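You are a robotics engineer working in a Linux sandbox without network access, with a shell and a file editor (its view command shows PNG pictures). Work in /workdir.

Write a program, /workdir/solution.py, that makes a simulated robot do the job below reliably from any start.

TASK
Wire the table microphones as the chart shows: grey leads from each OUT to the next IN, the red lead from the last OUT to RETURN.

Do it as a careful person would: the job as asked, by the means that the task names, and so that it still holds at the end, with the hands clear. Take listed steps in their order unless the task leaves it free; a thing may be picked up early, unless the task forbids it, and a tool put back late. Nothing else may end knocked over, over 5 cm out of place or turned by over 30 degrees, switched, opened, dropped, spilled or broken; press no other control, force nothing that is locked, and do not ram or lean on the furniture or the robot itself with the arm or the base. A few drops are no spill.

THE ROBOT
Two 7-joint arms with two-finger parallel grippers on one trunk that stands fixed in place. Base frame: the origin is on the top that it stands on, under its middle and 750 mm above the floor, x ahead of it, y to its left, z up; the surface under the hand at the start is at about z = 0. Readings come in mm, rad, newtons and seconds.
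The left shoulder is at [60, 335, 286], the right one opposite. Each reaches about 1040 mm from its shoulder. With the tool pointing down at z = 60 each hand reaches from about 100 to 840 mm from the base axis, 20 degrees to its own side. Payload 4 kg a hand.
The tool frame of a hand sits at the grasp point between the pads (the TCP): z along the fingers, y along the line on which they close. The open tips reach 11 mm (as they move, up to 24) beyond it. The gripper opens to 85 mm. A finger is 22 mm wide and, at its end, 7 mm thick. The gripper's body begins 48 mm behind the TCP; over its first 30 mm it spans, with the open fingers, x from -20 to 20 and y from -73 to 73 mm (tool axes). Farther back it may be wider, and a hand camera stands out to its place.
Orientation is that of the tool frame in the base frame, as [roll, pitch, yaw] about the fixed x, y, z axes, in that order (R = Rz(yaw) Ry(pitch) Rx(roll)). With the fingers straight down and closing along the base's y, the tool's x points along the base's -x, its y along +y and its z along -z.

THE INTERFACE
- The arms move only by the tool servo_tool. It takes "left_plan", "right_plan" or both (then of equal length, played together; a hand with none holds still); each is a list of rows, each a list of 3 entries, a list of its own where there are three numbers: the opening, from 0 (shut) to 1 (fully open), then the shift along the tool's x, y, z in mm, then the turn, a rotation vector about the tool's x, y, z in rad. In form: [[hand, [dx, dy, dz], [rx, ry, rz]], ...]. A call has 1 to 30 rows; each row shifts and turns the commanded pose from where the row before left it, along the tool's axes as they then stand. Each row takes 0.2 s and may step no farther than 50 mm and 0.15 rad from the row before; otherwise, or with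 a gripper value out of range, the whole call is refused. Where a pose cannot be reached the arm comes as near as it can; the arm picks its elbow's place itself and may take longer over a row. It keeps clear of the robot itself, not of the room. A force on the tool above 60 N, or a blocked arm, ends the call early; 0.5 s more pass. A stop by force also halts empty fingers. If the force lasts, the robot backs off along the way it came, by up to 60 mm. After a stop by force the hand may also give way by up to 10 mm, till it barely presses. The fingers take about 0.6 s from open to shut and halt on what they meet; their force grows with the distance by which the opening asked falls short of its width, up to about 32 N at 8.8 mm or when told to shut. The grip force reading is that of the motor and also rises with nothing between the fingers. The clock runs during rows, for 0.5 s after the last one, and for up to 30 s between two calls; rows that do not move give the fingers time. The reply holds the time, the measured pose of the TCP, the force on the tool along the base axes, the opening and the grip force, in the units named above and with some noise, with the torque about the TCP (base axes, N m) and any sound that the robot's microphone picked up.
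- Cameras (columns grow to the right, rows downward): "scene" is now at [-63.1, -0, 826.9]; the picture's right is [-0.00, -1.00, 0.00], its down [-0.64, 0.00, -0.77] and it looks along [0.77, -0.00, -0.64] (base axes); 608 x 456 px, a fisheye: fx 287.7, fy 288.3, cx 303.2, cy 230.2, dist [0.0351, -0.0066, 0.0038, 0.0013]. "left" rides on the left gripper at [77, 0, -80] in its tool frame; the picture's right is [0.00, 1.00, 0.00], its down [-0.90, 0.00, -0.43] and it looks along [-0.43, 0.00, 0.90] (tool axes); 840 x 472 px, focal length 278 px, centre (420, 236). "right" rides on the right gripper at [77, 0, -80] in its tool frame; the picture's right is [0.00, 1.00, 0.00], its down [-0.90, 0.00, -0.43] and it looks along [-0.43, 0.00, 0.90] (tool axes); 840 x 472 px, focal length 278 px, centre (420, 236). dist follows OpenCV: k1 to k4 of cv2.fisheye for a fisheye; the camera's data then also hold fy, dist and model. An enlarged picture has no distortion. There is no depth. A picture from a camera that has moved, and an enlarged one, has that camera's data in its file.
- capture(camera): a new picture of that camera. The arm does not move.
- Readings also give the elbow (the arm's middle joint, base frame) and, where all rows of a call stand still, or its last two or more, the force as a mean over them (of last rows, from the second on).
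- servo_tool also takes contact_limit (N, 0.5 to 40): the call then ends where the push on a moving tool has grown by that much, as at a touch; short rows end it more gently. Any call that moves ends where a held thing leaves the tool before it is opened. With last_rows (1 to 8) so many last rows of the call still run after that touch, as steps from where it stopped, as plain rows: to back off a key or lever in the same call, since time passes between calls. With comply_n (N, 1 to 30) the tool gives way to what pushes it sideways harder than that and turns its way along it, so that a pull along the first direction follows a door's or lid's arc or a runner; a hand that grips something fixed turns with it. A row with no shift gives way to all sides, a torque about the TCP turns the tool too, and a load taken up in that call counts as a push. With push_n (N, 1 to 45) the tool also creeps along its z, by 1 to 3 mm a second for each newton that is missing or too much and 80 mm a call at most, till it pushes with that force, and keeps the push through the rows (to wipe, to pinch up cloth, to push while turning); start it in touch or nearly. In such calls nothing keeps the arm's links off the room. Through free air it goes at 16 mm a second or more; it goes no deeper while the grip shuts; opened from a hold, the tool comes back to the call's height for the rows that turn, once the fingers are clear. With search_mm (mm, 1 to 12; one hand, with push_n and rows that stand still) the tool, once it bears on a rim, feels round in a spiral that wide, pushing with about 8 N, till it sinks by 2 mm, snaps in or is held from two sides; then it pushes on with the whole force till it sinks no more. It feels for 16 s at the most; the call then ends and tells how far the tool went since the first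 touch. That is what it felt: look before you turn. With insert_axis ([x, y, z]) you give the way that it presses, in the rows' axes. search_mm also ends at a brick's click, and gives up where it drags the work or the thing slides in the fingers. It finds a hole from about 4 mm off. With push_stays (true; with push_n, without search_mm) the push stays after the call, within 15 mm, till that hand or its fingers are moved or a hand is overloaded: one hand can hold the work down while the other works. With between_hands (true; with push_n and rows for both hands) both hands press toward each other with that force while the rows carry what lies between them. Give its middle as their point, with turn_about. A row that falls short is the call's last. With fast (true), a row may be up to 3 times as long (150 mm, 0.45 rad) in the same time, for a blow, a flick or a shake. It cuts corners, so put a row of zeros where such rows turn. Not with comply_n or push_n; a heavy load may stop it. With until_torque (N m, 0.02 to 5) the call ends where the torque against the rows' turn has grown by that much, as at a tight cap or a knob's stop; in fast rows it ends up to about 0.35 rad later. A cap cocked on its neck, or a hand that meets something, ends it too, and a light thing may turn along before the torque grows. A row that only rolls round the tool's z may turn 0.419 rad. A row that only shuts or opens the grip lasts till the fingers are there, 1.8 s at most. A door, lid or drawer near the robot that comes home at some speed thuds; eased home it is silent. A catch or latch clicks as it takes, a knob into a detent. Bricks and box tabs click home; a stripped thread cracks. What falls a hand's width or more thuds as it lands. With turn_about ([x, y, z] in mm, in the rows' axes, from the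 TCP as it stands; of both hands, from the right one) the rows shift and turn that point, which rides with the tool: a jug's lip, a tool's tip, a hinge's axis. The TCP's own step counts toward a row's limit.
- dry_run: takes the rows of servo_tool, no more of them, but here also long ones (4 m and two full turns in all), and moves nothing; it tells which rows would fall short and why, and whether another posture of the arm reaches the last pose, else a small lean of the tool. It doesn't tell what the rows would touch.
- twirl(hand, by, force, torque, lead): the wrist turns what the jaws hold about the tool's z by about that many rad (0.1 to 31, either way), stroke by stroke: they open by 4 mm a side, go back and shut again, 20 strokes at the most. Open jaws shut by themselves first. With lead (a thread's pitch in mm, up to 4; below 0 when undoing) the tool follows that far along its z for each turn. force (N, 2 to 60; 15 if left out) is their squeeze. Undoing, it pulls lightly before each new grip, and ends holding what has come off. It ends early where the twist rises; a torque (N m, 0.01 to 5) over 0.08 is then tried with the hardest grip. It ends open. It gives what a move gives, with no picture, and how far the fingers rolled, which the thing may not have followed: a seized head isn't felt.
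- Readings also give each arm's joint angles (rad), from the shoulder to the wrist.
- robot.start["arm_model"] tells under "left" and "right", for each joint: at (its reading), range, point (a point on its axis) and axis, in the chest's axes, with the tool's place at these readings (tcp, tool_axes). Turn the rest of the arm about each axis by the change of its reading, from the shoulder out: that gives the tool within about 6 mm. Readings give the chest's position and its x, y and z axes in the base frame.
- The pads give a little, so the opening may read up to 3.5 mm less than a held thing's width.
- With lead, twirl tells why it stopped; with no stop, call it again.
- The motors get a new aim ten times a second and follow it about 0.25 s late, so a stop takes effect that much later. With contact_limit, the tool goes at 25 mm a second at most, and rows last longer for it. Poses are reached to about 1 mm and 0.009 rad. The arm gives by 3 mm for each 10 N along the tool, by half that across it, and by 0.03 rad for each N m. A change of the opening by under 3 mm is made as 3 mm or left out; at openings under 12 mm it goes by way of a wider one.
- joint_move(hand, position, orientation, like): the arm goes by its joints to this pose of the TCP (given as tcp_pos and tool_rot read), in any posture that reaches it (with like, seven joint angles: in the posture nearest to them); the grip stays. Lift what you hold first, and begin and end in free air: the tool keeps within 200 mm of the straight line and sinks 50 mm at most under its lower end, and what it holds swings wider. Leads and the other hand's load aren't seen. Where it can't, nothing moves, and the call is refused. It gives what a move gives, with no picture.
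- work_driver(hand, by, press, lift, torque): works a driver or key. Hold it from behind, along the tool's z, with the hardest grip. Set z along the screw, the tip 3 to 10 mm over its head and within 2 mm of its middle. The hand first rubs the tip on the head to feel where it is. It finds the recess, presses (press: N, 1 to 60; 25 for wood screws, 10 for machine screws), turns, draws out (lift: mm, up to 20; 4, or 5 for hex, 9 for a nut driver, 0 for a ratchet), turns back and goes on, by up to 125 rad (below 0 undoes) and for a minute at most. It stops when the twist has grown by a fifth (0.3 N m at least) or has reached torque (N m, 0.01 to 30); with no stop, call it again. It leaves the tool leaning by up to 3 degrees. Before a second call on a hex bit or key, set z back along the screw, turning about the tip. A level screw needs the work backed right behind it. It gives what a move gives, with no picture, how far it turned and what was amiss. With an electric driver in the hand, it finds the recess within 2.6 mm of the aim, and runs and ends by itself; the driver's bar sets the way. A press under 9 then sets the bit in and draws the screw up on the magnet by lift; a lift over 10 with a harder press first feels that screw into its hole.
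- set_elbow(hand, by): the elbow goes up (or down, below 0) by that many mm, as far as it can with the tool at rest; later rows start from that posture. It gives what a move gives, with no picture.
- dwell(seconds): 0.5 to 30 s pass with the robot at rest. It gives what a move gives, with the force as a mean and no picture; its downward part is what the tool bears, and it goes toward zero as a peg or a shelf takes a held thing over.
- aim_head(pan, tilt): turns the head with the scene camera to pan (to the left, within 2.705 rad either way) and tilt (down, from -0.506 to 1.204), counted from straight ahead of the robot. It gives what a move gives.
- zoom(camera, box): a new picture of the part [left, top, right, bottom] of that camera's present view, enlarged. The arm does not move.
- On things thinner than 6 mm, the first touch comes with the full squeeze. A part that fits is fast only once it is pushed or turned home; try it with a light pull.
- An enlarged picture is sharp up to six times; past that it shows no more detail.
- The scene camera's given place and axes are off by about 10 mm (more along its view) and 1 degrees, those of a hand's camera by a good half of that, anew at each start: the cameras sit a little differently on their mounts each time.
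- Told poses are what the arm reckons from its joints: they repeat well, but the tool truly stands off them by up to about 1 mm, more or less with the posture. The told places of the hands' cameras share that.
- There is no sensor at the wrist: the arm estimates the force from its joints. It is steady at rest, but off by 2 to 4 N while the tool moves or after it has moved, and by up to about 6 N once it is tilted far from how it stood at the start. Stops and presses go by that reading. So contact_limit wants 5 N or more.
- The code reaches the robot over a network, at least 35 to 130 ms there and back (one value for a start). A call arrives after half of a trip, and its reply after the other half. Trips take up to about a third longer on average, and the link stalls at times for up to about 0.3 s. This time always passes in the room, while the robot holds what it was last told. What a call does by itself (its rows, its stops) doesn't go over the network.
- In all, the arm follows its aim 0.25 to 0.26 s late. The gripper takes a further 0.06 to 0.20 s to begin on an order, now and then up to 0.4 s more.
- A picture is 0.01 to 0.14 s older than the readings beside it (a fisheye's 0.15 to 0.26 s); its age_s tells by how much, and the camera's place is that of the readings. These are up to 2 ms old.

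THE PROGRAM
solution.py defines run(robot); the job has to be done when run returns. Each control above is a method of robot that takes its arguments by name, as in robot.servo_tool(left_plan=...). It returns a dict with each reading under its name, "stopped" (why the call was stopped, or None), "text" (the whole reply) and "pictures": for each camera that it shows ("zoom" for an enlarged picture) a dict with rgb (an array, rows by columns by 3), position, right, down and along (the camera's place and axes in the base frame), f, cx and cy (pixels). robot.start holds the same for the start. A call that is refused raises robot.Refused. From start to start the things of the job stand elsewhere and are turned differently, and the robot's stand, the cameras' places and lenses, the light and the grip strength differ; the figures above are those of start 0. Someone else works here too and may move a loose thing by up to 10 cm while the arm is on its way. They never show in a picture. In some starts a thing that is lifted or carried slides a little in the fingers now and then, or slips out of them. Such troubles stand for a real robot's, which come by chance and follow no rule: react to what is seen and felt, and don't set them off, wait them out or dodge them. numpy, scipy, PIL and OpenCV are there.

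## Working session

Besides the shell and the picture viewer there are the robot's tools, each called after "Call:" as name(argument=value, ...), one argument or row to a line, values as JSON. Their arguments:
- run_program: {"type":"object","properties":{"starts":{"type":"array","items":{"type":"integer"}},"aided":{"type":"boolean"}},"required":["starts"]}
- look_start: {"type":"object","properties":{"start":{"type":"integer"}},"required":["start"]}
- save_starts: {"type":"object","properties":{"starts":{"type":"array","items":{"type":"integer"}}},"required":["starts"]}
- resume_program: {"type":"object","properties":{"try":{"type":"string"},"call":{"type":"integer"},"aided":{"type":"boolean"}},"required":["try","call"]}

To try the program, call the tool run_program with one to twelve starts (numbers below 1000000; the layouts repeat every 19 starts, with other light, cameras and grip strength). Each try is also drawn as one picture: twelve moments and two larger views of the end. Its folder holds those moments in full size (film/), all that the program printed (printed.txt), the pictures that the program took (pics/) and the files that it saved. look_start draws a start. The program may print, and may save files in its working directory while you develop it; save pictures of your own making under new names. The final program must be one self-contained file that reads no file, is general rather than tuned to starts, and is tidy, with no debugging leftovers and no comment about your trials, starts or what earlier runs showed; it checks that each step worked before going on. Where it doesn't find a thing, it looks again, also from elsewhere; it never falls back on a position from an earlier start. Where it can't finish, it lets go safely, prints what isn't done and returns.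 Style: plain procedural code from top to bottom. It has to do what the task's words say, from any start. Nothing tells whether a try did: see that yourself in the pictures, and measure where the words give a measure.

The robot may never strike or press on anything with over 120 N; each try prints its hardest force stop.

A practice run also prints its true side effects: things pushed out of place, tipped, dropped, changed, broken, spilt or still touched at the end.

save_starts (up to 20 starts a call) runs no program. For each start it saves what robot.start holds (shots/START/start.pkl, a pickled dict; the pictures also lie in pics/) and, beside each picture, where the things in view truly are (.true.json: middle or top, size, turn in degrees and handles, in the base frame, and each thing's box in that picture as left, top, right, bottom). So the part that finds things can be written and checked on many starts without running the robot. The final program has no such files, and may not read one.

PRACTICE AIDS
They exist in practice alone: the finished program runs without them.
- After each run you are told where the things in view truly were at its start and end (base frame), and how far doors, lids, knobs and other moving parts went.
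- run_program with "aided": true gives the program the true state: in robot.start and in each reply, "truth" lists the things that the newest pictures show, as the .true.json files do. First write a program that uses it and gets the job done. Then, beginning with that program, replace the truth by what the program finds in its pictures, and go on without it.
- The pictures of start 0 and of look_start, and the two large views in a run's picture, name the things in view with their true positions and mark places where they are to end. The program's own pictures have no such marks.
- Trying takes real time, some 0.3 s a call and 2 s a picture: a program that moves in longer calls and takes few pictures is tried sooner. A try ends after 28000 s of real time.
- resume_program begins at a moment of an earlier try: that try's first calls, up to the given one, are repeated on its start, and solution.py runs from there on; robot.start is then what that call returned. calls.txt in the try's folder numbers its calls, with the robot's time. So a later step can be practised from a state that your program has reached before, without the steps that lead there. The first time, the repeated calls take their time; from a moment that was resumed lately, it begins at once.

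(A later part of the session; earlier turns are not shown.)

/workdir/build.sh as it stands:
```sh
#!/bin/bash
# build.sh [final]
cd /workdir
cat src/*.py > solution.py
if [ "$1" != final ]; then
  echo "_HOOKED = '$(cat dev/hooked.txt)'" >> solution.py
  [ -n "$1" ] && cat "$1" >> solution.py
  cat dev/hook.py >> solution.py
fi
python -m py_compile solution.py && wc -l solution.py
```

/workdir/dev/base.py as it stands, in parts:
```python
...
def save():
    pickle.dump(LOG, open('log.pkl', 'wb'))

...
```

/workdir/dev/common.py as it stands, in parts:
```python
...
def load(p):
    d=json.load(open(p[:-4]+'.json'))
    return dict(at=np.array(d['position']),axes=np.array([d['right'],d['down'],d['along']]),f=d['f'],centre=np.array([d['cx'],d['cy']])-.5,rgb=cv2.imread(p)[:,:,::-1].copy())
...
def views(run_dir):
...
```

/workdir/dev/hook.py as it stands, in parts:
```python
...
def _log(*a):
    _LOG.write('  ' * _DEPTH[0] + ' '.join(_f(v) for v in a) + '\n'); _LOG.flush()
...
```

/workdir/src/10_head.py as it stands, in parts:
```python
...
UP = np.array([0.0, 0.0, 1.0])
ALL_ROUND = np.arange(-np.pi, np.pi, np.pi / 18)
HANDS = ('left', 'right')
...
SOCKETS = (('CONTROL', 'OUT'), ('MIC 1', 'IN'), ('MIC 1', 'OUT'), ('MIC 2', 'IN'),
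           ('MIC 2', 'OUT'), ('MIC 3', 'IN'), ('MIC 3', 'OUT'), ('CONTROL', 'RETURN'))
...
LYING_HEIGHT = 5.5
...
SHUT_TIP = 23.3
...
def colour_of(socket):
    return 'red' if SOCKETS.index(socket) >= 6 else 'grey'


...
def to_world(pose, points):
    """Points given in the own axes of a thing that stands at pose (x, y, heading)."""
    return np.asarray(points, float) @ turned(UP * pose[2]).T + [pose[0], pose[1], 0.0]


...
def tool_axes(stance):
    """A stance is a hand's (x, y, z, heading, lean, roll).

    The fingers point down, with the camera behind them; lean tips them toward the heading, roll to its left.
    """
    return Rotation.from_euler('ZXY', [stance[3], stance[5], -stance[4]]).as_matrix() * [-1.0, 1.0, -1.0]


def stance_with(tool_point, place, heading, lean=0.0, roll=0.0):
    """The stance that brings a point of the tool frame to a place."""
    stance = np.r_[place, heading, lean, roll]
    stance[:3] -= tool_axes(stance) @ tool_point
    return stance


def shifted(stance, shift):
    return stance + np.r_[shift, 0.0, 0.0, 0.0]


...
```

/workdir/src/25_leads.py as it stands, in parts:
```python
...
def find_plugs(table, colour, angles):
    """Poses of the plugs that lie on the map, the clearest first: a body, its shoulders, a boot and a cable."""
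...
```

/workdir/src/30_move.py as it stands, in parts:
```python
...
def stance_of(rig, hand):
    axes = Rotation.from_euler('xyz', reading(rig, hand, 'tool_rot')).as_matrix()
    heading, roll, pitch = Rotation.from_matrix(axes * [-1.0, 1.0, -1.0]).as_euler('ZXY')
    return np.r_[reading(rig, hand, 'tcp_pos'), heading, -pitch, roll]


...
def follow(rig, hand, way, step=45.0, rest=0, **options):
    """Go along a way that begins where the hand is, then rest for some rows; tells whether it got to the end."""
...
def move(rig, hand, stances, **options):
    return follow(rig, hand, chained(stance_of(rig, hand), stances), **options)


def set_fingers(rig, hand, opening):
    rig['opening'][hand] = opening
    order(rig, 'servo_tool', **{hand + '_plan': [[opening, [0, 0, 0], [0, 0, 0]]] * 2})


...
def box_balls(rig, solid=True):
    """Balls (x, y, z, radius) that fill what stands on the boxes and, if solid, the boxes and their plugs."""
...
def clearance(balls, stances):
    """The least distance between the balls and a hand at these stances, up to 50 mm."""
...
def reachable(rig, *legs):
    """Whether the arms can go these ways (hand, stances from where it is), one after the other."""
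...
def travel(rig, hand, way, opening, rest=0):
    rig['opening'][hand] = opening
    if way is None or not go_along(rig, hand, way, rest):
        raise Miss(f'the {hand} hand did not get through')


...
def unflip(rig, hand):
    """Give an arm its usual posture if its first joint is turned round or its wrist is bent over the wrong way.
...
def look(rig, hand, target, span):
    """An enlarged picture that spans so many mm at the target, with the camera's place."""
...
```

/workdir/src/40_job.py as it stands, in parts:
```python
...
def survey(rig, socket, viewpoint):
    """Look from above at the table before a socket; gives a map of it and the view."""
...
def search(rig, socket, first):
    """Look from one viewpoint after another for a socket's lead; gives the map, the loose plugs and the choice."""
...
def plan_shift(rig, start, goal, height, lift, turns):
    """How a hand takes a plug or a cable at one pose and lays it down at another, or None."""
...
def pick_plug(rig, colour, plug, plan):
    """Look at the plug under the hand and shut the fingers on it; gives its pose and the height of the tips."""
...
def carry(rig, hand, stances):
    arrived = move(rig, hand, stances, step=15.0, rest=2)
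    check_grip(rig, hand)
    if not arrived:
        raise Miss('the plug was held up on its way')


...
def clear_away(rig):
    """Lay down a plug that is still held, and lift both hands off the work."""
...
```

View /tmp/s308.png

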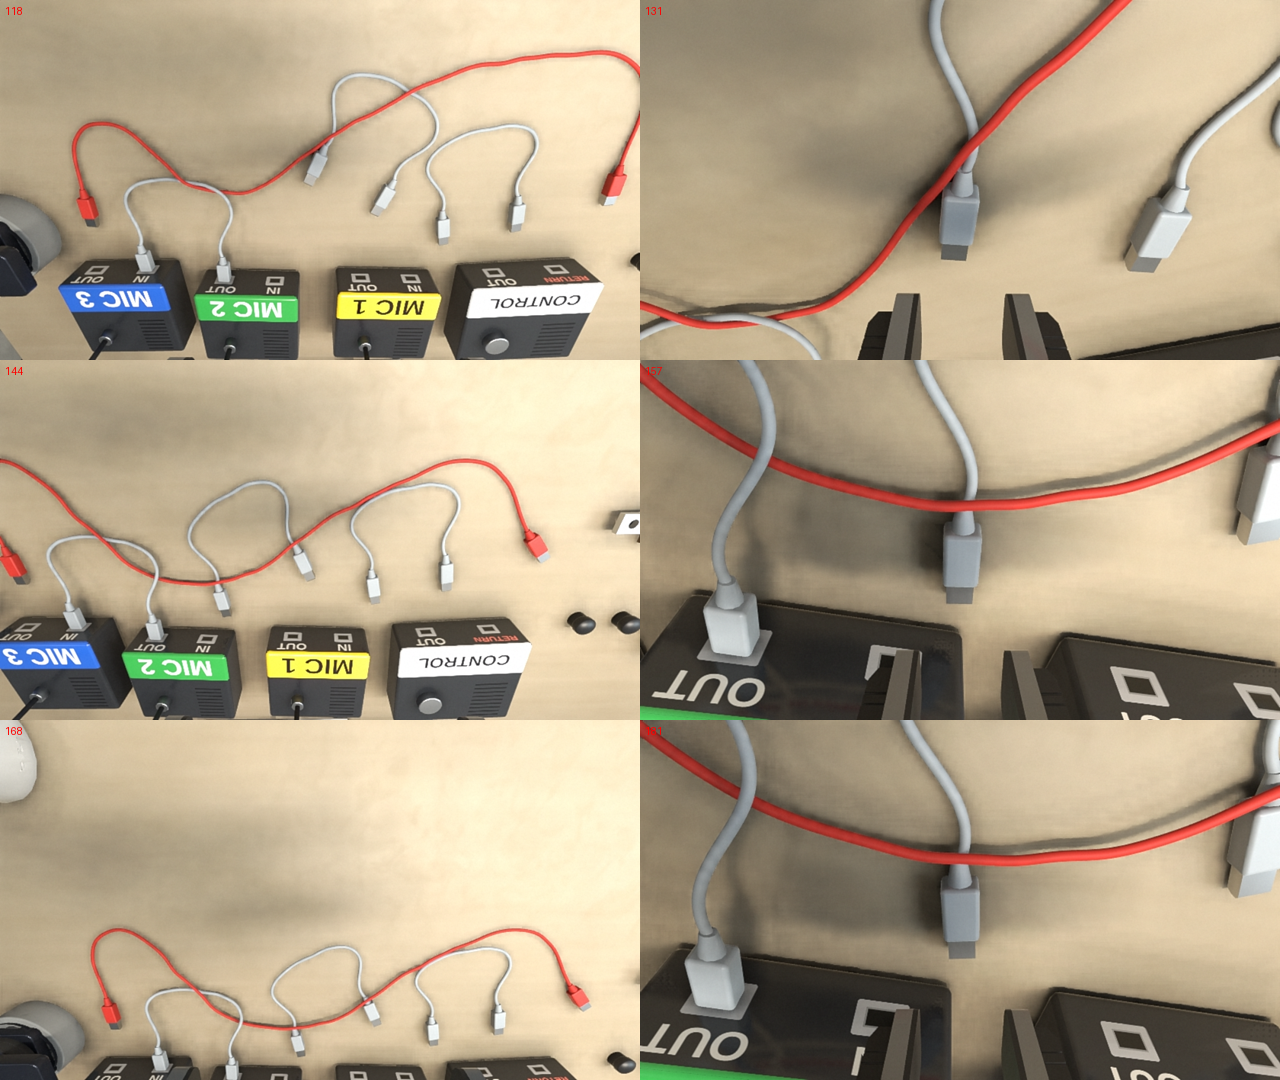

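```bash
cd /workdir && for f in $(grep -l "did not meet the top" runs/0{3[1-9],4[4-8],51}_*/log.txt 2>/dev/null); do echo "== $f $(grep -c 'did not meet the top' $f)"; grep -B3 -m1 "did not meet the top" $f | grep '#' | cut -c1-210; done | head -40; sed -n 20,60p runs/052_start306/calls.txt | tr '\n' ';' | cut -c1-1000
```

```text
== runs/031_start40/log.txt 24
  #28 R 14 [489.5 -281.3 115.4] F [-1 1 -1] w [0] el [331 -355 607] q [-0.07 1.81]  
    #29 R 10 contact_limit=6 [489.4 -281.3 106.4] F [0 2 -2] w [0] el [324 -317 614] q [0.07 1.94]   right hand out of reach, approached as far as the arm can: row 4 (row 4: the arm would meet the other arm; sh
== runs/033_start59/log.txt 2
  #28 R 14 [491.2 -280.2 115.5] F [-0 -1 -2] w [0] el [327 -343 611] q [-0.03 1.85]  
    #29 R 10 contact_limit=6 [490.2 -281.4 96.5] F [1 -0 -0] w [0] el [310 -220 606] q [0.44 2.3]   right hand out of reach, approached as far as the arm can: row 7 (row 7: the arm would meet the other arm; sho
== runs/033_start67/log.txt 2
  #77 R 9 [495.4 -125.6 116] F [0 0 -0] w [0] el [346 -214 572] q [0.4 -0.35]  
    #78 R 10 contact_limit=6 [497.1 -125.5 103.9] F [0 2 2] w [0] el [349 -213 568] q [0.4 -0.34] stopped in row 6 (right hand): LIMIT 
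== runs/044_start135/log.txt 2
  #28 R 15 [490.6 -281.7 115.3] F [-2 -1 -0] w [0] el [328 -345 610] q [-0.04 1.85]  
    #29 R 10 contact_limit=6 [490.8 -281.1 106.1] F [-2 0 1] w [0] el [297 -159 589] q [0.65 2.53]   right hand out of reach, approached as far as the arm can: row 4 (row 4: the arm would meet the other arm; sh
== runs/047_start154/log.txt 2
  #28 R 14 [489.6 -281 115.3] F [-0 -0 0] w [0] el [335 -370 602] q [-0.12 1.76]  
    #29 R 10 contact_limit=6 [489.5 -281 102.3] F [1 -0 1] w [0] el [311 -251 614] q [0.33 2.18]   right hand out of reach, approached as far as the arm can: row 5 (row 5: the arm would meet the other arm; shor
20 30.2 s zoom;21 30.3 s dry_run;22 34.2 s servo_tool;23 37.7 s dry_run;24 39.0 s dry_run;25 39.0 s dry_run;26 44.4 s servo_tool;27 44.4 s zoom;28 48.9 s servo_tool;29 51.8 s servo_tool;30 51.9 s dry_run;31 54.2 s servo_tool;32 54.3 s dry_run;33 56.9 s servo_tool;34 57.0 s zoom;35 57.0 s dry_run;36 60.0 s servo_tool;37 63.4 s dry_run;38 64.5 s dry_run;39 64.6 s dry_run;40 65.1 s dry_run;41 65.2 s dry_run;42 65.3 s dry_run;43 65.3 s dry_run;44 65.9 s dry_run;45 67.1 s dry_run;46 67.1 s dry_run;47 68.2 s dry_run;48 69.3 s dry_run;49 69.4 s dry_run;50 73.9 s servo_tool;51 74.0 s zoom;52 76.9 s servo_tool;53 80.3 s servo_tool;54 82.0 s servo_tool;55 82.1 s zoom;56 84.2 s servo_tool;57 84.2 s zoom;58 85.4 s servo_tool;59 87.0 s servo_tool;60 87.9 s servo_tool;
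```

```bash
cd /workdir && cp solution.py /tmp/solution.052.py && cat dev/scramble.py && sed -n '/^def run/,$p' dev/hook.py | head -60
```

```text
_wire = wire
def wire(rig):
    rng = np.random.default_rng(int(rig['robot'].start['pictures']['scene']['rgb'].astype(int).sum()) % 2**31)
    done = 0
    for k in range(8):
        if done == 4: break
        try:
            clear_away(rig)
            for hand in HANDS: unflip(rig, hand)
            socket = SOCKETS[rng.integers(8)]
            table, view = survey(rig, socket, 0)
            colour = colour_of(socket)
            plugs = find_plugs(table, colour, ALL_ROUND)
            if not plugs: continue
            plug = plugs[rng.integers(len(plugs))]
            by_cable = colour == 'grey' and rng.random() < 0.5
            if by_cable:
                run = cable_of(table, colour, plug, 150); i = 42
                plug = np.r_[run[i, :2], bearing(run[i - 3] - run[i + 3])]
            for _ in range(12):
                goal = plug + [*rng.uniform(-75, 75, 2), rng.uniform(-.45, .45)]
                if not -300 < to_own(row_of(rig), goal * [1, 1, 0])[0] < (-150 if by_cable else -55) or np.hypot(*goal[:2]) < 150: continue
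                plan = plan_shift(rig, plug, goal, 0.3, 5.0, (0.0, np.pi)) if by_cable else plan_shift(rig, plug, goal, 1.8, 48.0, (0.0,))
                if plan:
                    pull_cable(rig, plan) if by_cable else shift_plug(rig, colour, plug, plan)
                    done += 1
                    break
        except (Miss, rig['robot'].Refused) as miss:
            pass
    clear_away(rig)
    rig['snagged'] = False
    _log('SCRAMBLED', done)
    _wire(rig)
def run(robot):
    t = _tm.time()
    try: _run(_Spy(robot))
    except _Done: pass
    print('real', round(_tm.time() - t), 'cpu', round(_tm.process_time()))
```

```bash
cd /workdir && cat > dev/roll.py <<'E'

_wire = wire
def wire(rig):
    rng = np.random.default_rng(int(rig['robot'].start['pictures']['scene']['rgb'].astype(int).sum()) % 2**31)
    for k, socket in enumerate((SOCKETS[2], SOCKETS[3], SOCKETS[7])):
        try:
            clear_away(rig)
            for hand in HANDS: unflip(rig, hand)
            table, view = survey(rig, socket, 0)
            colour = colour_of(socket)
            plugs = find_plugs(table, colour, ALL_ROUND)
            if not plugs: continue
            plug = plugs[rng.integers(len(plugs))]
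            plan = plan_shift(rig, plug, plug, 1.8, 48.0, (0.0,))
            if not plan: continue
            hand = plan['hand']
            travel(rig, hand, plan['way'], 0.3, rest=3)
            plug, height = pick_plug(rig, colour, plug, plan)
            carry(rig, hand, [shifted(stance_of(rig, hand), UP * 55)])
            here = stance_of(rig, hand)
            tips = here[:3] + tool_axes(here)[:, 2] * SHUT_TIP
            for sign in (1, -1):
                way = [here] + [stance_with([0, 0, SHUT_TIP], tips, here[3], here[4], sign * r) for r in (0.4, 0.8, 1.2)]
                if clearance(box_balls(rig), way) > 8 and reachable(rig, (hand, way)):
                    follow(rig, hand, way, rest=2)
                    move(rig, hand, [shifted(stance_of(rig, hand), -UP * 8)], contact_limit=6)
                    set_fingers(rig, hand, 0.4)
                    move(rig, hand, [shifted(stance_of(rig, hand), UP * 25)])
                    move(rig, hand, [shifted(here, UP * 25)], rest=3)
                    _log('ROLLED', colour, plug, sign)
                    look(rig, hand, to_world(plug, [-15, 0, LYING_HEIGHT]), 200)
                    break
            else:
                move(rig, hand, [shifted(here, -UP * 50)])
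                set_fingers(rig, hand, 0.4)
        except (Miss, rig['robot'].Refused) as miss:
            pass
    clear_away(rig)
    rig['snagged'] = False
    _wire(rig)
E
./build.sh dev/roll.py
```

```text
1575 solution.py
```

Call:
run_program(
  starts=[1045,1047,1053,1062],
)

```text
start 1045: the program ran to its end; ended at 501 s after 318 calls; force stops 0; side effects: none; picture: runs/053_start1045/film.png
truly, at the start (base frame, mm): short grey lead middle [541.0, 98.0, 3.0]; grey plug middle [591.0, 24.0, 7.0], turned -176.0 degrees; grey plug middle [501.0, 18.0, 7.0], turned -176.0 degrees; short grey lead middle [387.0, 139.0, 3.0]; grey plug middle [466.0, 96.0, 7.0], turned -149.0 degrees; grey plug middle [389.0, 49.0, 7.0], turned -149.0 degrees; short grey lead middle [200.0, 137.0, 3.0]; grey plug middle [243.0, 61.0, 7.0], turned -178.0 degrees; grey plug middle [153.0, 58.0, 7.0], turned -178.0 degrees; long red lead middle [459.0, 207.0, 2.0]; red plug middle [754.0, 43.0, 7.0], turned 172.0 degrees; red plug middle [130.0, 131.0, 7.0], turned 172.0 degrees; green table microphone middle [296.0, -133.0, 126.0], turned 179.0 degrees; yellow table microphone middle [467.0, -134.0, 126.0], turned 172.0 degrees; wiring chart middle [376.0, -333.0, 133.0], turned 179.0 degrees; blue table microphone middle [138.0, -127.0, 126.0], turned 173.0 degrees
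truly, at the end (base frame, mm): short grey lead middle [570.0, 13.0, 19.0]; grey plug middle [619.0, -80.0, 30.0], turned -171.0 degrees; grey plug middle [512.0, -45.0, 30.0], turned 173.0 degrees; short grey lead middle [392.0, 37.0, 19.0]; grey plug middle [447.0, -37.0, 29.0], turned 173.0 degrees; grey plug middle [330.0, -40.0, 30.0], turned 179.0 degrees; short grey lead middle [233.0, 39.0, 19.0]; grey plug middle [264.0, -39.0, 30.0], turned 179.0 degrees; grey plug middle [182.0, -36.0, 30.0], turned 173.0 degrees; long red lead middle [428.0, 109.0, 7.0]; red plug middle [698.0, -67.0, 30.0], turned -170.0 degrees; red plug middle [117.0, -29.0, 30.0], turned 173.0 degrees; wiring chart middle [376.0, -333.0, 133.0], turned 179.0 degrees; yellow table microphone middle [467.0, -134.0, 126.0], turned 173.0 degrees; green table microphone middle [296.0, -133.0, 126.0], turned 179.0 degrees
All eight plugs are in.
real 543 cpu 71

start 1047: the program ran to its end; ended at 1051 s after 1678 calls; force stops 0; side effects: none; picture: runs/053_start1047/film.png
truly, at the start (base frame, mm): short grey lead middle [227.0, 162.0, 3.0]; grey plug middle [278.0, 235.0, 7.0], turned -65.0 degrees; grey plug middle [316.0, 153.0, 7.0], turned -65.0 degrees; short grey lead middle [233.0, 18.0, 3.0]; grey plug middle [314.0, 56.0, 7.0], turned -95.0 degrees; grey plug middle [306.0, -34.0, 7.0], turned -95.0 degrees; short grey lead middle [173.0, -191.0, 3.0]; grey plug middle [254.0, -155.0, 7.0], turned -97.0 degrees; grey plug middle [244.0, -245.0, 7.0], turned -96.0 degrees; long red lead middle [328.0, -108.0, 4.0]; red plug middle [359.0, 211.0, 7.0], turned -85.0 degrees; red plug middle [418.0, -417.0, 7.0], turned -85.0 degrees; control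 unit middle [488.0, 225.0, 39.0], turned -80.0 degrees; green table microphone middle [488.0, -147.0, 126.0], turned -90.0 degrees; black knob middle [410.0, 375.0, 13.0], turned 90.0 degrees; yellow table microphone middle [477.0, 24.0, 126.0], turned -95.0 degrees
truly, at the end (base frame, mm): short grey lead middle [327.0, 124.0, 20.0]; grey plug middle [420.0, 173.0, 30.0], turned -80.0 degrees; grey plug middle [386.0, 65.0, 30.0], turned -95.0 degrees; short grey lead middle [312.0, -57.0, 20.0]; grey plug middle [381.0, 0.0, 30.0], turned -95.0 degrees; grey plug middle [394.0, -116.0, 30.0], turned -90.0 degrees; short grey lead middle [318.0, -237.0, 20.0]; grey plug middle [396.0, -182.0, 30.0], turned -88.0 degrees; grey plug middle [394.0, -291.0, 30.0], turned -89.0 degrees; long red lead middle [325.0, -79.0, 11.0]; red plug middle [406.0, 252.0, 30.0], turned -80.0 degrees; red plug middle [395.0, -357.0, 30.0], turned -89.0 degrees; blue table microphone middle [488.0, -322.0, 126.0], turned -89.0 degrees; control unit middle [488.0, 226.0, 39.0], turned -80.0 degrees; green table microphone middle [490.0, -146.0, 126.0], turned -88.0 degrees; grooved post middle [430.0, 515.0, 114.0], turned 90.0 degrees
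MIC 3 IN - the holding hand did not meet the top of the box
MIC 1 OUT - another lead lies over the plug
MIC 3 OUT - the plug was held up on its way
All eight plugs are in.
real 1423 cpu 155

start 1053: the program ran to its end; ended at 519 s after 331 calls; force stops 0; side effects: none; picture: runs/053_start1053/film.png
truly, at the start (base frame, mm): short grey lead middle [598.0, 90.0, 3.0]; grey plug middle [663.0, 28.0, 7.0], turned -164.0 degrees; grey plug middle [576.0, 4.0, 7.0], turned -164.0 degrees; short grey lead middle [374.0, 91.0, 3.0]; grey plug middle [448.0, 41.0, 7.0], turned -154.0 degrees; grey plug middle [367.0, 2.0, 7.0], turned -154.0 degrees; short grey lead middle [225.0, 84.0, 3.0]; grey plug middle [286.0, 18.0, 7.0], turned -167.0 degrees; grey plug middle [198.0, -2.0, 7.0], turned -167.0 degrees; long red lead middle [408.0, 187.0, 2.0]; red plug middle [738.0, 116.0, 7.0], turned -171.0 degrees; red plug middle [116.0, 19.0, 7.0], turned -171.0 degrees; green table microphone middle [303.0, -138.0, 126.0], turned 180.0 degrees; yellow table microphone middle [475.0, -128.0, 126.0], turned 177.0 degrees; wiring chart middle [400.0, -335.0, 133.0], turned 180.0 degrees; blue table microphone middle [144.0, -144.0, 126.0], turned 173.0 degrees
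truly, at the end (base frame, mm): short grey lead middle [580.0, 29.0, 20.0]; grey plug middle [633.0, -57.0, 30.0], turned 174.0 degrees; grey plug middle [513.0, -36.0, 30.0], turned 177.0 degrees; short grey lead middle [391.0, 38.0, 19.0]; grey plug middle [447.0, -33.0, 30.0], turned 177.0 degrees; grey plug middle [335.0, -44.0, 30.0], turned -179.0 degrees; short grey lead middle [231.0, 27.0, 19.0]; grey plug middle [270.0, -45.0, 30.0], turned -180.0 degrees; grey plug middle [188.0, -55.0, 30.0], turned 173.0 degrees; long red lead middle [423.0, 100.0, 7.0]; red plug middle [713.0, -65.0, 29.0], turned 174.0 degrees; red plug middle [123.0, -46.0, 30.0], turned 173.0 degrees; wiring chart middle [400.0, -335.0, 133.0], turned 180.0 degrees; yellow table microphone middle [476.0, -128.0, 126.0], turned 177.0 degrees; green table microphone middle [304.0, -139.0, 126.0], turned -179.0 degrees
All eight plugs are in.
real 533 cpu 72

start 1062: the program ran to its end; ended at 761 s after 475 calls; force stops 0; side effects: none; picture: runs/053_start1062/film.png
truly, at the start (base frame, mm): short grey lead middle [257.0, 156.0, 3.0]; grey plug middle [340.0, 188.0, 7.0], turned -99.0 degrees; grey plug middle [326.0, 99.0, 7.0], turned -99.0 degrees; short grey lead middle [244.0, -58.0, 3.0]; grey plug middle [297.0, 15.0, 7.0], turned -66.0 degrees; grey plug middle [333.0, -68.0, 7.0], turned -66.0 degrees; short grey lead middle [199.0, -203.0, 3.0]; grey plug middle [264.0, -142.0, 7.0], turned -77.0 degrees; grey plug middle [284.0, -230.0, 7.0], turned -77.0 degrees; long red lead middle [181.0, -66.0, 2.0]; red plug middle [317.0, 243.0, 7.0], turned -93.0 degrees; red plug middle [288.0, -386.0, 7.0], turned -93.0 degrees; green table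 microphone middle [488.0, -147.0, 126.0], turned -90.0 degrees; blue table microphone middle [474.0, -297.0, 126.0], turned -87.0 degrees; wiring chart middle [683.0, -51.0, 133.0], turned -92.0 degrees; yellow table microphone middle [484.0, 23.0, 126.0], turned -92.0 degrees
truly, at the end (base frame, mm): short grey lead middle [309.0, 117.0, 20.0]; grey plug middle [380.0, 180.0, 30.0], turned -88.0 degrees; grey plug middle [391.0, 58.0, 30.0], turned -92.0 degrees; short grey lead middle [315.0, -61.0, 20.0]; grey plug middle [389.0, -8.0, 30.0], turned -92.0 degrees; grey plug middle [393.0, -114.0, 30.0], turned -90.0 degrees; short grey lead middle [322.0, -218.0, 20.0]; grey plug middle [394.0, -180.0, 30.0], turned -90.0 degrees; grey plug middle [403.0, -262.0, 30.0], turned -97.0 degrees; long red lead middle [228.0, -17.0, 7.0]; red plug middle [377.0, 260.0, 30.0], turned -88.0 degrees; red plug middle [394.0, -326.0, 30.0], turned -100.0 degrees; blue table microphone middle [492.0, -307.0, 126.0], turned -98.0 degrees; control unit middle [455.0, 223.0, 39.0], turned -88.0 degrees; green table microphone middle [488.0, -147.0, 126.0], turned -90.0 degrees; grooved post middle [430.0, 515.0, 114.0], turned 90.0 degrees
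MIC 3 OUT - the plug was held up on its way
MIC 3 OUT - the left hand did not get through
MIC 3 OUT - the left hand did not get through
MIC 3 OUT - the left hand did not get through
All eight plugs are in.
real 709 cpu 99
```

```bash
cd /workdir && grep -H -A1 "ROLLED" runs/053_*/log.txt | cut -c1-130; python - <<'E'
from PIL import Image, ImageDraw
import glob,re,os
ims=[]
for d in sorted(glob.glob('runs/053_*')):
    L=open(d+'/log.txt').read().split('\n')
    pics=sorted(glob.glob(d+'/pics/*_zoom.png'), key=lambda p:int(os.path.basename(p).split('_')[0]))
    for i,l in enumerate(L):
        if 'ROLLED' in l:
            k=int(re.search(r'look (\d+)',L[i+1]).group(1)); ims.append((d,k,pics))
print([(d,k) for d,k,_ in ims])
import pickle
W,H=420,236
im=Image.new('RGB',(W*3,H*4))
for i,(d,k,pics) in enumerate(ims[:12]):
    V=pickle.load(open(d+'/views.pkl','rb'))
    v=V[k]
    v=v if isinstance(v,dict) else [x for x in v if isinstance(x,dict) and 'rgb' in x][0]
    p=Image.fromarray(v['rgb']).resize((W,H)); ImageDraw.Draw(p).text((5,5),f'{d} {k}',fill=(255,0,0)); im.paste(p,((i%3)*W,(i//3)*H))
im.save('/tmp/roll.png')
E
```

```text
runs/053_start1045/log.txt:ROLLED grey [502.2 17.29 4.8] 1
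runs/053_start1045/log.txt-look 2 wire call 25
--
runs/053_start1045/log.txt:ROLLED grey [243.3 62.09 4.82] 1
runs/053_start1045/log.txt-look 5 wire call 42
--
runs/053_start1045/log.txt:ROLLED red [755.3 44.8 4.61] 1
runs/053_start1045/log.txt-look 8 wire call 59
--
runs/053_start1047/log.txt:ROLLED grey [254.8 -155.1 -0.07] -1
runs/053_start1047/log.txt-look 2 wire call 32
--
runs/053_start1047/log.txt:ROLLED red [359.8 211 0.13] 1
runs/053_start1047/log.txt-look 7 wire call 63
--
runs/053_start1053/log.txt:ROLLED grey [286.3 17.62 -1.31] -1
runs/053_start1053/log.txt-look 2 wire call 27
--
runs/053_start1053/log.txt:ROLLED grey [576.8 2.76 4.98] 1
runs/053_start1053/log.txt-look 5 wire call 45
--
runs/053_start1053/log.txt:ROLLED red [738.5 115.2 4.88] 1
runs/053_start1053/log.txt-look 8 wire call 63
--
runs/053_start1062/log.txt:ROLLED grey [283.2 -230 0.19] -1
runs/053_start1062/log.txt-look 2 wire call 32
--
runs/053_start1062/log.txt:ROLLED grey [339.7 189.8 -0.07] 1
runs/053_start1062/log.txt-look 5 wire call 51
--
runs/053_start1062/log.txt:ROLLED red [316.6 243.1 -0.03] 1
runs/053_start1062/log.txt-look 8 wire call 72
[('runs/053_start1045', 2), ('runs/053_start1045', 5), ('runs/053_start1045', 8), ('runs/053_start1047', 2), ('runs/053_start1047', 7), ('runs/053_start1053', 2), ('runs/053_start1053', 5), ('runs/053_start1053', 8), ('runs/053_start1062', 2), ('runs/053_start1062', 5), ('runs/053_start1062', 8)]Traceback (most recent call last):
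  File "<stdin>", line 18, in <module>
KeyError: 'rgb'
```

```bash
cd /workdir && python - <<'E'
import pickle
V=pickle.load(open('runs/053_start1045/views.pkl','rb'))
v=V[2]; print(type(v), list(v.keys()) if isinstance(v,dict) else len(v))
E
grep -n "views" dev/hook.py | head -5
```

```text
<class 'dict'> ['at', 'axes', 'f', 'centre', 'stance', 'tag', 'call', 'hand', 'target', 'boxes', 'seated', 'order', 'held', 'width', 'mount']
39:    _pk.dump(_VIEWS, open('views.pkl', 'wb'))
```

```bash
cd /workdir && python - <<'E'
from PIL import Image, ImageDraw
import glob,re,os
ims=[]
for d in sorted(glob.glob('runs/053_*')):
    L=open(d+'/log.txt').read().split('\n')
    pics=sorted(glob.glob(d+'/pics/*_zoom.png'), key=lambda p:int(os.path.basename(p).split('_')[0]))
    zooms=[int(l.split()[0]) for l in open(d+'/calls.txt') if l.strip().endswith('zoom')]
    for i,l in enumerate(L):
        if 'ROLLED' in l:
            c=int(re.search(r'call (\d+)',L[i+1]).group(1)); ims.append((d,c,pics[zooms.index(c)] if c in zooms else None))
W,H=420,236
im=Image.new('RGB',(W*3,H*4))
for i,(d,k,pic) in enumerate(ims[:12]):
    p=Image.open(pic).resize((W,H)); ImageDraw.Draw(p).text((5,5),f'{d} {k}',fill=(255,0,0)); im.paste(p,((i%3)*W,(i//3)*H))
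im.save('/tmp/roll.png')
E
```

```text
(no output)
```

View /tmp/roll.png

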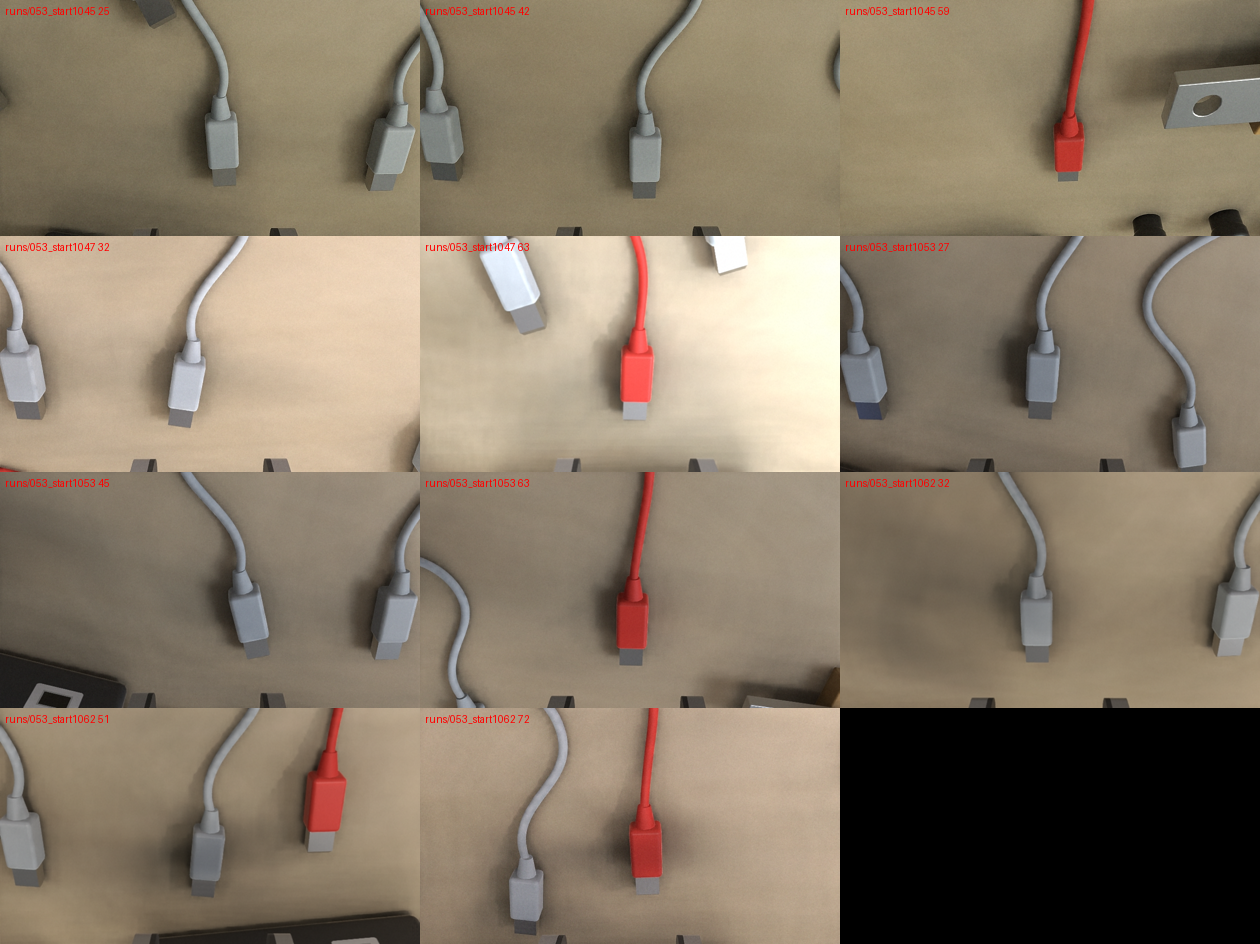

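```bash
cd /workdir && f=runs/053_start1062/log.txt; n=$(grep -n "serve (MIC 3,OUT) 1" $f | head -1 | cut -d: -f1); tail -n +$n $f | grep -E '^ *#[0-9]+ [LR] |MISS|> serve|> plan_|fit_box \[|STATE' | cut -c1-260 | head -70
```

```text
> serve (MIC 3,OUT) 1 0
  #260 R 14 [430 -260.4 438.6] F [-0 -1 0] w [26.7] el [133 -347 700] q [-0.15 1.25]  
  #262 L 25 [247.2 -243.8 332.4] F [2 0 3] w [85.3] el [155 62 596] q [1.25 1.72]  
  #265 L 13 [431.5 260.4 438.6] F [-0 -1 1] w [85.3] el [126 317 701] q [0.28 1.76]  
  > plan_insertion (MIC 3,OUT) [288.6 -386.7 -0.14] 4.6
  > plan_fetching (MIC 3,OUT) [288.6 -386.7 -0.14] 4.6
    > plan_shift [288.6 -386.7 -0.14] [334.2 -308.4 -0.21] 4.6 48 (0)
    > plan_insertion (MIC 3,OUT) [319.5 -305.2 -0.21] 1.8
    #280 R 15 [285.1 -386 88.5] F [0 0 -1] w [26.7] el [190 -426 674] q [-0.6 2.88]  
      #282 R 2 [283 -386.5 46.4] F [1 -0 2] w [26.7] el [238 -452 647] q [-0.57 2.68]  
      #283 R 5 contact_limit=8 [283.1 -386.4 29.5] F [1 -0 2] w [26.7] el [260 -450 636] q [-0.52 2.62]  
      #284 R 2 [283.1 -386.4 29.5] F [1 -0 2] w [15.1] el [260 -450 636] q [-0.52 2.62]  
    #285 R 16 [330.7 -307.5 41.6] F [1 -0 -0] w [15.1] el [282 -411 634] q [-0.33 2.4]  
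    #286 R 3 contact_limit=6 [330.4 -307.2 29.2] F [1 -1 2] w [15.1] el [296 -410 625] q [-0.3 2.38]  
  #287 R 2 [330.3 -307.2 29.2] F [1 -1 1] w [27.3] el [296 -410 625] q [-0.3 2.38]  
  #288 R 4 [319.7 -305.6 84.4] F [1 0 -1] w [27.3] el [235 -411 660] q [-0.4 2.49]  
STATE at call 288
> serve (MIC 3,OUT) 2 0
  #290 R 9 [431.6 -259.5 438.7] F [0 -1 -0] w [27.3] el [141 -363 698] q [-0.31 2.02]  
  #292 L 15 [243.3 -241.8 331.8] F [0 -0 0] w [85.3] el [157 66 599] q [1.24 1.71]  
  #295 L 13 [430.1 259.7 441.8] F [2 -1 1] w [85.3] el [123 316 702] q [0.3 1.75]  
  > plan_insertion (MIC 3,OUT) [334.1 -307.3 0.21] 1.8
  #300 L 19 [347.2 -277 79.6] F [-0 -1 1] w [85.3] el [215 16 519] q [1.13 1.89]  
    < fit_box [407.4 -290.6 -0.22]
  #302 R 8 [492.3 -270 116.6] F [1 -0 1] w [0] el [277 -341 646] q [-0.02 1.37]  
    #303 R 10 contact_limit=6 [491.1 -268.8 91.6] F [0 1 2] w [0] el [293 -334 636] q [0.01 1.31] stopped in row 10 (right hand): LIMIT 
    #304 R 6 push_n=36 push_stays=True [490.5 -269.1 91.4] F [6 1 34] w [0] el [288 -333 639] q [0.01 1.28]  
    < fit_box [407.4 -290.6 -0.22]
  #306 L 7 [328.5 -302.7 85.3] F [1 1 3] w [25.1] el [191 -19 482] q [1.23 1.61]   left hand out of reach, approached as far as the arm can: row 4 (row 4: the arm would meet the other arm; short by 10.0 mm and 0.105 rad)
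    #308 L 2 [320.7 -311.3 44.6] F [0 0 1] w [25.1] el [184 -41 441] q [1.26 1.44]  
    #309 L 5 contact_limit=8 [321.8 -310.8 27.3] F [-1 -1 2] w [25.1] el [186 -44 433] q [1.26 1.43]  
    #310 L 2 [320.8 -310.8 27.1] F [-1 -0 1] w [25.1] el [186 -42 438] q [1.26 1.43]  
    #311 L 2 [321 -310.8 27.3] F [-1 -0 1] w [15.1] el [186 -42 438] q [1.26 1.43]  
  #312 L 14 [320.5 -311.4 67.4] F [1 1 2] w [15.1] el [182 -38 448] q [1.26 1.45]   left hand out of reach, approached as far as the arm can: row 4 (row 4: the arm would meet the other arm; short by 7.0 mm and 0.0 rad)
< serve MISS the plug was held up on its way
  #313 L 13 [342.7 -310.4 52.3] F [2 1 2] w [15.1] el [212 -11 481] q [1.17 1.88]  
  #314 L 11 [320.1 -310.7 38] F [1 2 2] w [15.1] el [51 -88 337] q [1.62 1.96]  
  #315 L 3 contact_limit=6 [321.8 -311.4 27.4] F [1 1 2] w [15.1] el [50 -88 333] q [1.62 1.96]  
  #316 L 2 [321.4 -311.6 27.9] F [1 1 2] w [26.7] el [50 -88 333] q [1.62 1.96]  
  #317 L 4 [314.9 -313.7 64.3] F [1 0 1] w [26.7] el [50 -85 355] q [1.62 1.95]   left hand out of reach, approached as far as the arm can: row 3 (row 3: the arm would meet the other arm; short by 4.0 mm and 0.0 rad)
  #318 R 3 [493.3 -271.8 103.5] F [-0 -1 -1] w [0] el [286 -339 640] q [-0.01 1.34]  
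STATE at call 318
> serve (MIC 3,OUT) 3 1
  #320 R 8 [431 -259.8 439.6] F [2 -1 0] w [0] el [134 -349 700] q [-0.17 1.27]  
  #322 L 10 [242.3 -154 333.7] F [2 -0 0] w [85.3] el [72 131 657] q [1.54 1.96]  
  #325 L 11 [431.1 260.3 437.8] F [2 -0 2] w [85.3] el [122 269 698] q [0.86 2.15]  
  < fit_box [406.6 -289.7 -0.22]
  > plan_insertion (MIC 3,OUT) [332.9 -306.3 0.38] 4.6
  #330 L 18 [344.9 -275.4 78.6] F [-0 -1 1] w [85.3] el [123 -17 515] q [1.41 2.24]  
    < fit_box [407.4 -290.7 -0.21]
  #332 R 8 [490.2 -267.7 116.2] F [0 -0 1] w [0] el [277 -339 646] q [-0.01 1.37]  
    #333 R 10 contact_limit=6 [489.1 -267.9 91.8] F [1 -0 1] w [0] el [291 -331 637] q [0.02 1.31] stopped in row 10 (right hand): LIMIT 
    #334 R 6 push_n=36 push_stays=True [489.1 -268.2 91.7] F [4 0 35] w [0] el [287 -330 640] q [0.03 1.29]  
    < fit_box [407.4 -290.7 -0.21]
  #336 L 8 [330.2 -298.5 85.5] F [1 -0 3] w [25.7] el [114 -44 471] q [1.44 1.82]   left hand out of reach, approached as far as the arm can: row 4 (row 4: the arm would meet the other arm; short by 6.0 mm and 0.087 rad)
< serve MISS the left hand did not get through
  #337 R 3 [492.2 -271.1 103.7] F [-0 0 -1] w [0] el [285 -337 642] q [-0 1.35]  
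STATE at call 337
> serve (MIC 3,OUT) 4 2
  #339 R 8 [431.3 -259.2 440.4] F [1 -2 -2] w [0] el [132 -348 700] q [-0.16 1.28]  
  #341 L 9 [174.7 -245.4 320.9] F [2 1 1] w [85.3] el [82 53 602] q [1.51 1.86]  
  #344 L 13 [430.8 259.4 441.5] F [2 2 1] w [85.3] el [122 267 697] q [0.88 2.07]  
  > plan_insertion (MIC 3,OUT) [332.9 -306.3 0.38] 1.8
  #349 L 18 [350.9 -278.4 78.1] F [1 0 1] w [85.3] el [129 -19 511] q [1.39 2.23]  
    < fit_box [407.2 -290.8 -0.22]
  #351 R 8 [439 -238.9 115.8] F [0 -0 0] w [0] el [278 -306 645] q [0.14 0.65]  
    #352 R 10 contact_limit=6 [438.8 -237.3 91.6] F [1 1 1] w [0] el [291 -299 636] q [0.16 0.6] stopped in row 10 (right hand): LIMIT 
    #353 R 6 push_n=36 push_stays=True [437.9 -237.5 91.3] F [8 3 35] w [0] el [284 -300 641] q [0.16 0.58]  
    < fit_box [407.3 -290.8 -0.22]
  #355 L 8 [332.5 -299.2 83.5] F [1 -0 1] w [25.1] el [118 -44 470] q [1.44 1.82]   left hand out of reach, approached as far as the arm can: row 4 (row 4: the arm would meet the other arm; short by 7.0 mm and 0.087 rad)
```

```bash
cd /workdir && f=runs/053_start1062/log.txt; n=$(grep -n "serve (MIC 3,IN) 1" $f | head -1 | cut -d: -f1); tail -n +$n $f | grep -E '^ *#[0-9]+ [LR] |MISS|> serve|> plan_|fit_box \[|STATE' | cut -c1-200 | head -30; python dev/ps2.py 053_start1062 | cut -c1-200
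```

```text
> serve (MIC 3,IN) 1 0
  #81 L 14 [244.3 -222.4 329.5] F [0 -1 1] w [85.3] el [135 83 618] q [1.3 1.77]  
  #84 L 12 [430.4 260.9 440.8] F [2 0 2] w [85.3] el [122 304 701] q [0.48 1.85]  
  < fit_box [400.5 25.93 -0.03]
  < fit_box [403.9 -146.2 0]
  < fit_box [406.1 -289.9 -0.21]
  > plan_insertion (MIC 3,IN) [287.6 -235.2 0.2] 1.8
  #89 L 18 [345.1 -275.9 77.4] F [1 0 1] w [85.3] el [187 6 522] q [1.21 1.98]  
    < fit_box [407.6 -290.6 -0.21]
  #91 R 8 [508.8 -259.2 115.1] F [-1 0 -1] w [0] el [369 -533 487] q [-0.55 1.05]  
    #92 R 10 contact_limit=6 [510.7 -256.7 89.9] F [-0 1 2] w [0] el [378 -533 474] q [-0.54 1.04] stopped in row 9 (right hand): LIMIT 
    #93 R 6 push_n=36 push_stays=True [510.1 -256.7 89.8] F [13 -2 34] w [0] el [373 -535 479] q [-0.55 1.01]  
    < fit_box [407.6 -290.6 -0.21]
  #95 L 7 [275.6 -237.6 86.7] F [2 0 2] w [25.7] el [132 9 548] q [1.37 1.51]  
    #97 L 2 [273.8 -237.9 45.1] F [-2 1 2] w [25.7] el [135 -3 532] q [1.37 1.53]  
    #98 L 5 contact_limit=8 [272.8 -238 26.2] F [-2 3 1] w [25.7] el [136 -9 523] q [1.37 1.52]  
    #99 L 2 [272.8 -238.1 26.6] F [-2 2 1] w [15.1] el [138 -9 523] q [1.36 1.53]  
  #100 L 14 [361.3 -246.8 50.8] F [-0 1 1] w [15.1] el [202 15 527] q [1.16 1.97]  
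    #101 L 5 [374.1 -249.3 49.8] F [-1 -0 1] w [15.1] el [211 15 520] q [1.14 1.99]  
    #102 L 12 contact_limit=12 [385.3 -252.2 50.2] F [-8 4 4] w [15.1] el [219 15 515] q [1.12 2.02]  
    #103 L 13 contact_limit=20 [390.5 -253.8 49.9] F [-2 2 2] w [15.1] el [221 13 511] q [1.12 2.05] stopped in row 12 (left hand): LIMIT snap
  #104 L 2 [390.4 -253.7 50.2] F [0 0 3] w [26.7] el [219 14 514] q [1.12 2.04]  
  #105 L 4 [380.9 -251.5 105.5] F [-0 1 1] w [26.7] el [210 30 540] q [1.12 2.05]  
  #106 R 3 [511.2 -256.2 102.1] F [0 0 -1] w [0] el [373 -530 484] q [-0.54 1.06]  
STATE at call 106
> serve (MIC 2,OUT) 1 0
  #108 R 9 [430 -259.2 439] F [1 -0 0] w [0] el [208 -461 658] q [-0.66 0.54]  
  #110 L 8 [244.6 -222.9 332.4] F [0 2 0] w [85.3] el [135 84 619] q [1.3 1.77]  
  #113 L 12 [428.1 259.1 441.2] F [2 1 2] w [85.3] el [121 305 701] q [0.47 1.84]  
  < fit_box [400.7 25.59 -0.03]
== 053_start1062
L (3,IN) 0.25 1.59 | p12,-0.5,0.4 F-9 | p17,-1.0,0.1 F-2 snap 
R (2,OUT) 0.1 1.72 | p14,0.1,-0.5 F-3 | p18,0.0,-0.2 F-2 snap 
L (2,IN) 0.25 1.59 | p13,-0.8,-0.3 F-9 | p18,-0.9,-0.4 F-2 snap 
R (1,OUT) 0.25 2.19 | p12,0.4,0.8 F-10 | p18,0.7,0.1 F-3 snap 
L (1,IN) 0.25 1.49 | p13,-0.3,0.0 F-8 | p18,-0.1,-0.3 F-3 snap 
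R (C,OUT) 0.25 1.29 | p12,0.7,0.1 F-10 | p17,1.0,0.1 F-1 snap 
L (3,OUT) 0.1 2.62 | p13,-0.2,0.0 F-2 | p26,-3.9,-0.2 F-16 snap 
L (C,RETURN) 0 2.1 | p13,0.5,-0.5 F-5 | p19,0.3,-0.7 F2 snap 
```

```bash
cd /workdir && f=runs/053_start1047/log.txt; grep -E 'MISS|> serve|STATE' $f | cut -c1-100 | paste -sd' ' | sed 's/STATE at call/@/g; s/> serve//g' | cut -c1-1200
```

```text
< pick_plug MISS another lead lies over the plug @ 68  (MIC 3,IN) 1 0   < hold_down MISS the holding hand did not meet the top of the box < serve MISS the holding hand did not meet the top of the box @ 80  (MIC 3,IN) 2 1 @ 117  (MIC 2,OUT) 1 0 @ 146  (MIC 2,IN) 1 0 @ 180  (MIC 1,OUT) 1 0   < pick_plug MISS another lead lies over the plug < serve MISS another lead lies over the plug @ 201  (MIC 1,OUT) 2 1 @ 216  (MIC 1,OUT) 3 0 @ 244  (MIC 1,IN) 1 0 @ 273  (CONTROL,OUT) 1 0 @ 304  (MIC 3,OUT) 1 0 @ 332  (MIC 3,OUT) 2 0 @ 646  (MIC 3,OUT) 3 0 @ 955  (MIC 3,OUT) 4 0 @ 1099  (MIC 3,OUT) 5 0 @ 1369  (MIC 3,OUT) 6 0 @ 1566  (MIC 3,OUT) 7 0 < serve MISS the plug was held up on its way @ 1604  (MIC 3,OUT) 8 1 @ 1634  (CONTROL,RETURN) 1 0
```

```bash
cd /workdir && f=runs/053_start1047/log.txt; n=$(grep -n "serve (MIC 3,OUT) 1" $f | head -1 | cut -d: -f1); tail -n +$n $f | grep -E 'MISS|> serve|^  > plan_|^  < plan_|fit_box \[|w \[15' | cut -c1-230 | head -70
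```

```text
> serve (MIC 3,OUT) 1 0
  > plan_pull (MIC 3,OUT) [386.1 -410.4 9.96 384.1 -412.6 10.26 ..] (55,35)
  < plan_pull {}
> serve (MIC 3,OUT) 2 0
  > plan_insertion (MIC 3,OUT) [369.3 -408.8 -0.19] 4.6
  < plan_insertion None
  > plan_fetching (MIC 3,OUT) [369.3 -408.8 -0.19] 4.6
  < plan_fetching None
  > plan_pull (MIC 3,OUT) [344.7 -405.8 2.96 341.8 -405.3 2.96 ..] (100,55,35)
  < plan_pull {}
> serve (MIC 3,OUT) 3 0
  > plan_insertion (MIC 3,OUT) [271.4 -391.7 -0.36] 4.6
  < plan_insertion None
  > plan_fetching (MIC 3,OUT) [271.4 -391.7 -0.36] 4.6
  < plan_fetching None
  > plan_pull (MIC 3,OUT) [248.4 -383.8 2.63 245.7 -382.4 2.68 ..] (100,55,35)
  < plan_pull {}
> serve (MIC 3,OUT) 4 0
  > plan_insertion (MIC 3,OUT) [177.8 -357.6 -0.71] 4.6
  < plan_insertion None
  > plan_fetching (MIC 3,OUT) [177.8 -357.6 -0.71] 4.6
  < plan_fetching None
  > plan_pull (MIC 3,OUT) [159.7 -341.7 2.28 157.6 -339.6 2.33 ..] (100,55,35)
  < plan_pull {}
> serve (MIC 3,OUT) 5 0
  > plan_insertion (MIC 3,OUT) [191.4 -308.8 -0.88] 1.8
  < plan_insertion None
  > plan_fetching (MIC 3,OUT) [191.4 -308.8 -0.88] 1.8
  < plan_fetching None
  > plan_pull (MIC 3,OUT) [176.2 -290 2.31 174.1 -287.8 2.31 ..] (100,55,35)
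  < plan_pull {}
> serve (MIC 3,OUT) 6 0
  > plan_insertion (MIC 3,OUT) [165.5 -208.5 -0.71] 1.8
  < plan_insertion None
  > plan_fetching (MIC 3,OUT) [165.5 -208.5 -0.71] 1.8
  < plan_fetching None
  > plan_pull (MIC 3,OUT) [147 -192.9 2.43 144.8 -190.9 2.43 ..] (100,55,35)
  < plan_pull {}
> serve (MIC 3,OUT) 7 0
  > plan_insertion (MIC 3,OUT) [169.8 -181.5 -1.23] 1.8
  < plan_insertion {}
    < fit_box [406 -322.7 0.01]
    < fit_box [405.9 -322.7 0.01]
    #1596 L 2 [162.3 -167.1 27.4] F [0 -1 0] w [15.2] el [79 55 604] q [1.52 2.14]  
  #1597 L 26 [322.9 -329.9 73.9] F [3 -1 0] w [15.2] el [137 -31 487] q [1.37 1.78]   left hand out of reach, approached as far as the arm can: row 20 (row 20: the arm would meet the other arm; short by 8.0 mm and 0.035 rad)
< serve MISS the plug was held up on its way
  #1598 L 7 [344.1 -356.5 50.8] F [1 -1 2] w [15.2] el [166 -58 409] q [1.32 1.68]  
  #1599 L 23 [343.7 -356.4 69.2] F [1 -3 -0] w [15.2] el [163 -56 418] q [1.32 1.68]   left hand out of reach, approached as far as the arm can: row 2 (row 2: the arm would meet the other arm; short by 6.0 mm and 0.0 rad)
  #1600 L 30 contact_limit=6 [342.7 -355.5 70.3] F [0 -2 -0] w [15.2] el [163 -55 421] q [1.32 1.68]   left hand out of reach, approached as far as the arm can: row 1 (row 1: the arm would meet the other arm; short by 4.0 mm and 0
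  #1601 L 24 contact_limit=6 [342.7 -355.4 68.7] F [0 -1 -0] w [15.2] el [163 -56 419] q [1.32 1.68]   left hand out of reach, approached as far as the arm can: row 1 (row 1: the arm would meet the other arm; short by 5.0 mm and 0
> serve (MIC 3,OUT) 8 1
  < fit_box [407.4 -321.2 0.01]
  > plan_insertion (MIC 3,OUT) [356.3 -327.7 0.51] 4.6
  < plan_insertion {}
    < fit_box [407.1 -324.4 0.02]
    < fit_box [407 -324.4 0.02]
    #1626 R 2 [347.3 -333.1 27.9] F [-1 -0 1] w [15.2] el [275 -358 647] q [-0.1 -2.14]  
  #1627 R 13 [356.2 -358.5 52.5] F [-1 0 1] w [15.2] el [247 -331 663] q [0.03 -2.44]  
    #1628 R 5 [368.8 -358.8 51.2] F [0 -1 0] w [15.2] el [253 -327 660] q [0.05 -2.45]  
    #1629 R 2 [368.8 -358.6 51.5] F [-0 -0 1] w [15.2] el [253 -321 660] q [0.07 -2.47]  
    #1630 R 12 contact_limit=12 [382.2 -357.5 51.7] F [-8 -1 7] w [15.2] el [258 -318 657] q [0.09 -2.48]  
> serve (CONTROL,RETURN) 1 0
  > plan_insertion (CONTROL,RETURN) [361.1 210.8 -0.01] 1.8
  < plan_insertion {}
    < fit_box [424.3 214.3 0.18]
    < fit_box [424.2 214.3 0.18]
```

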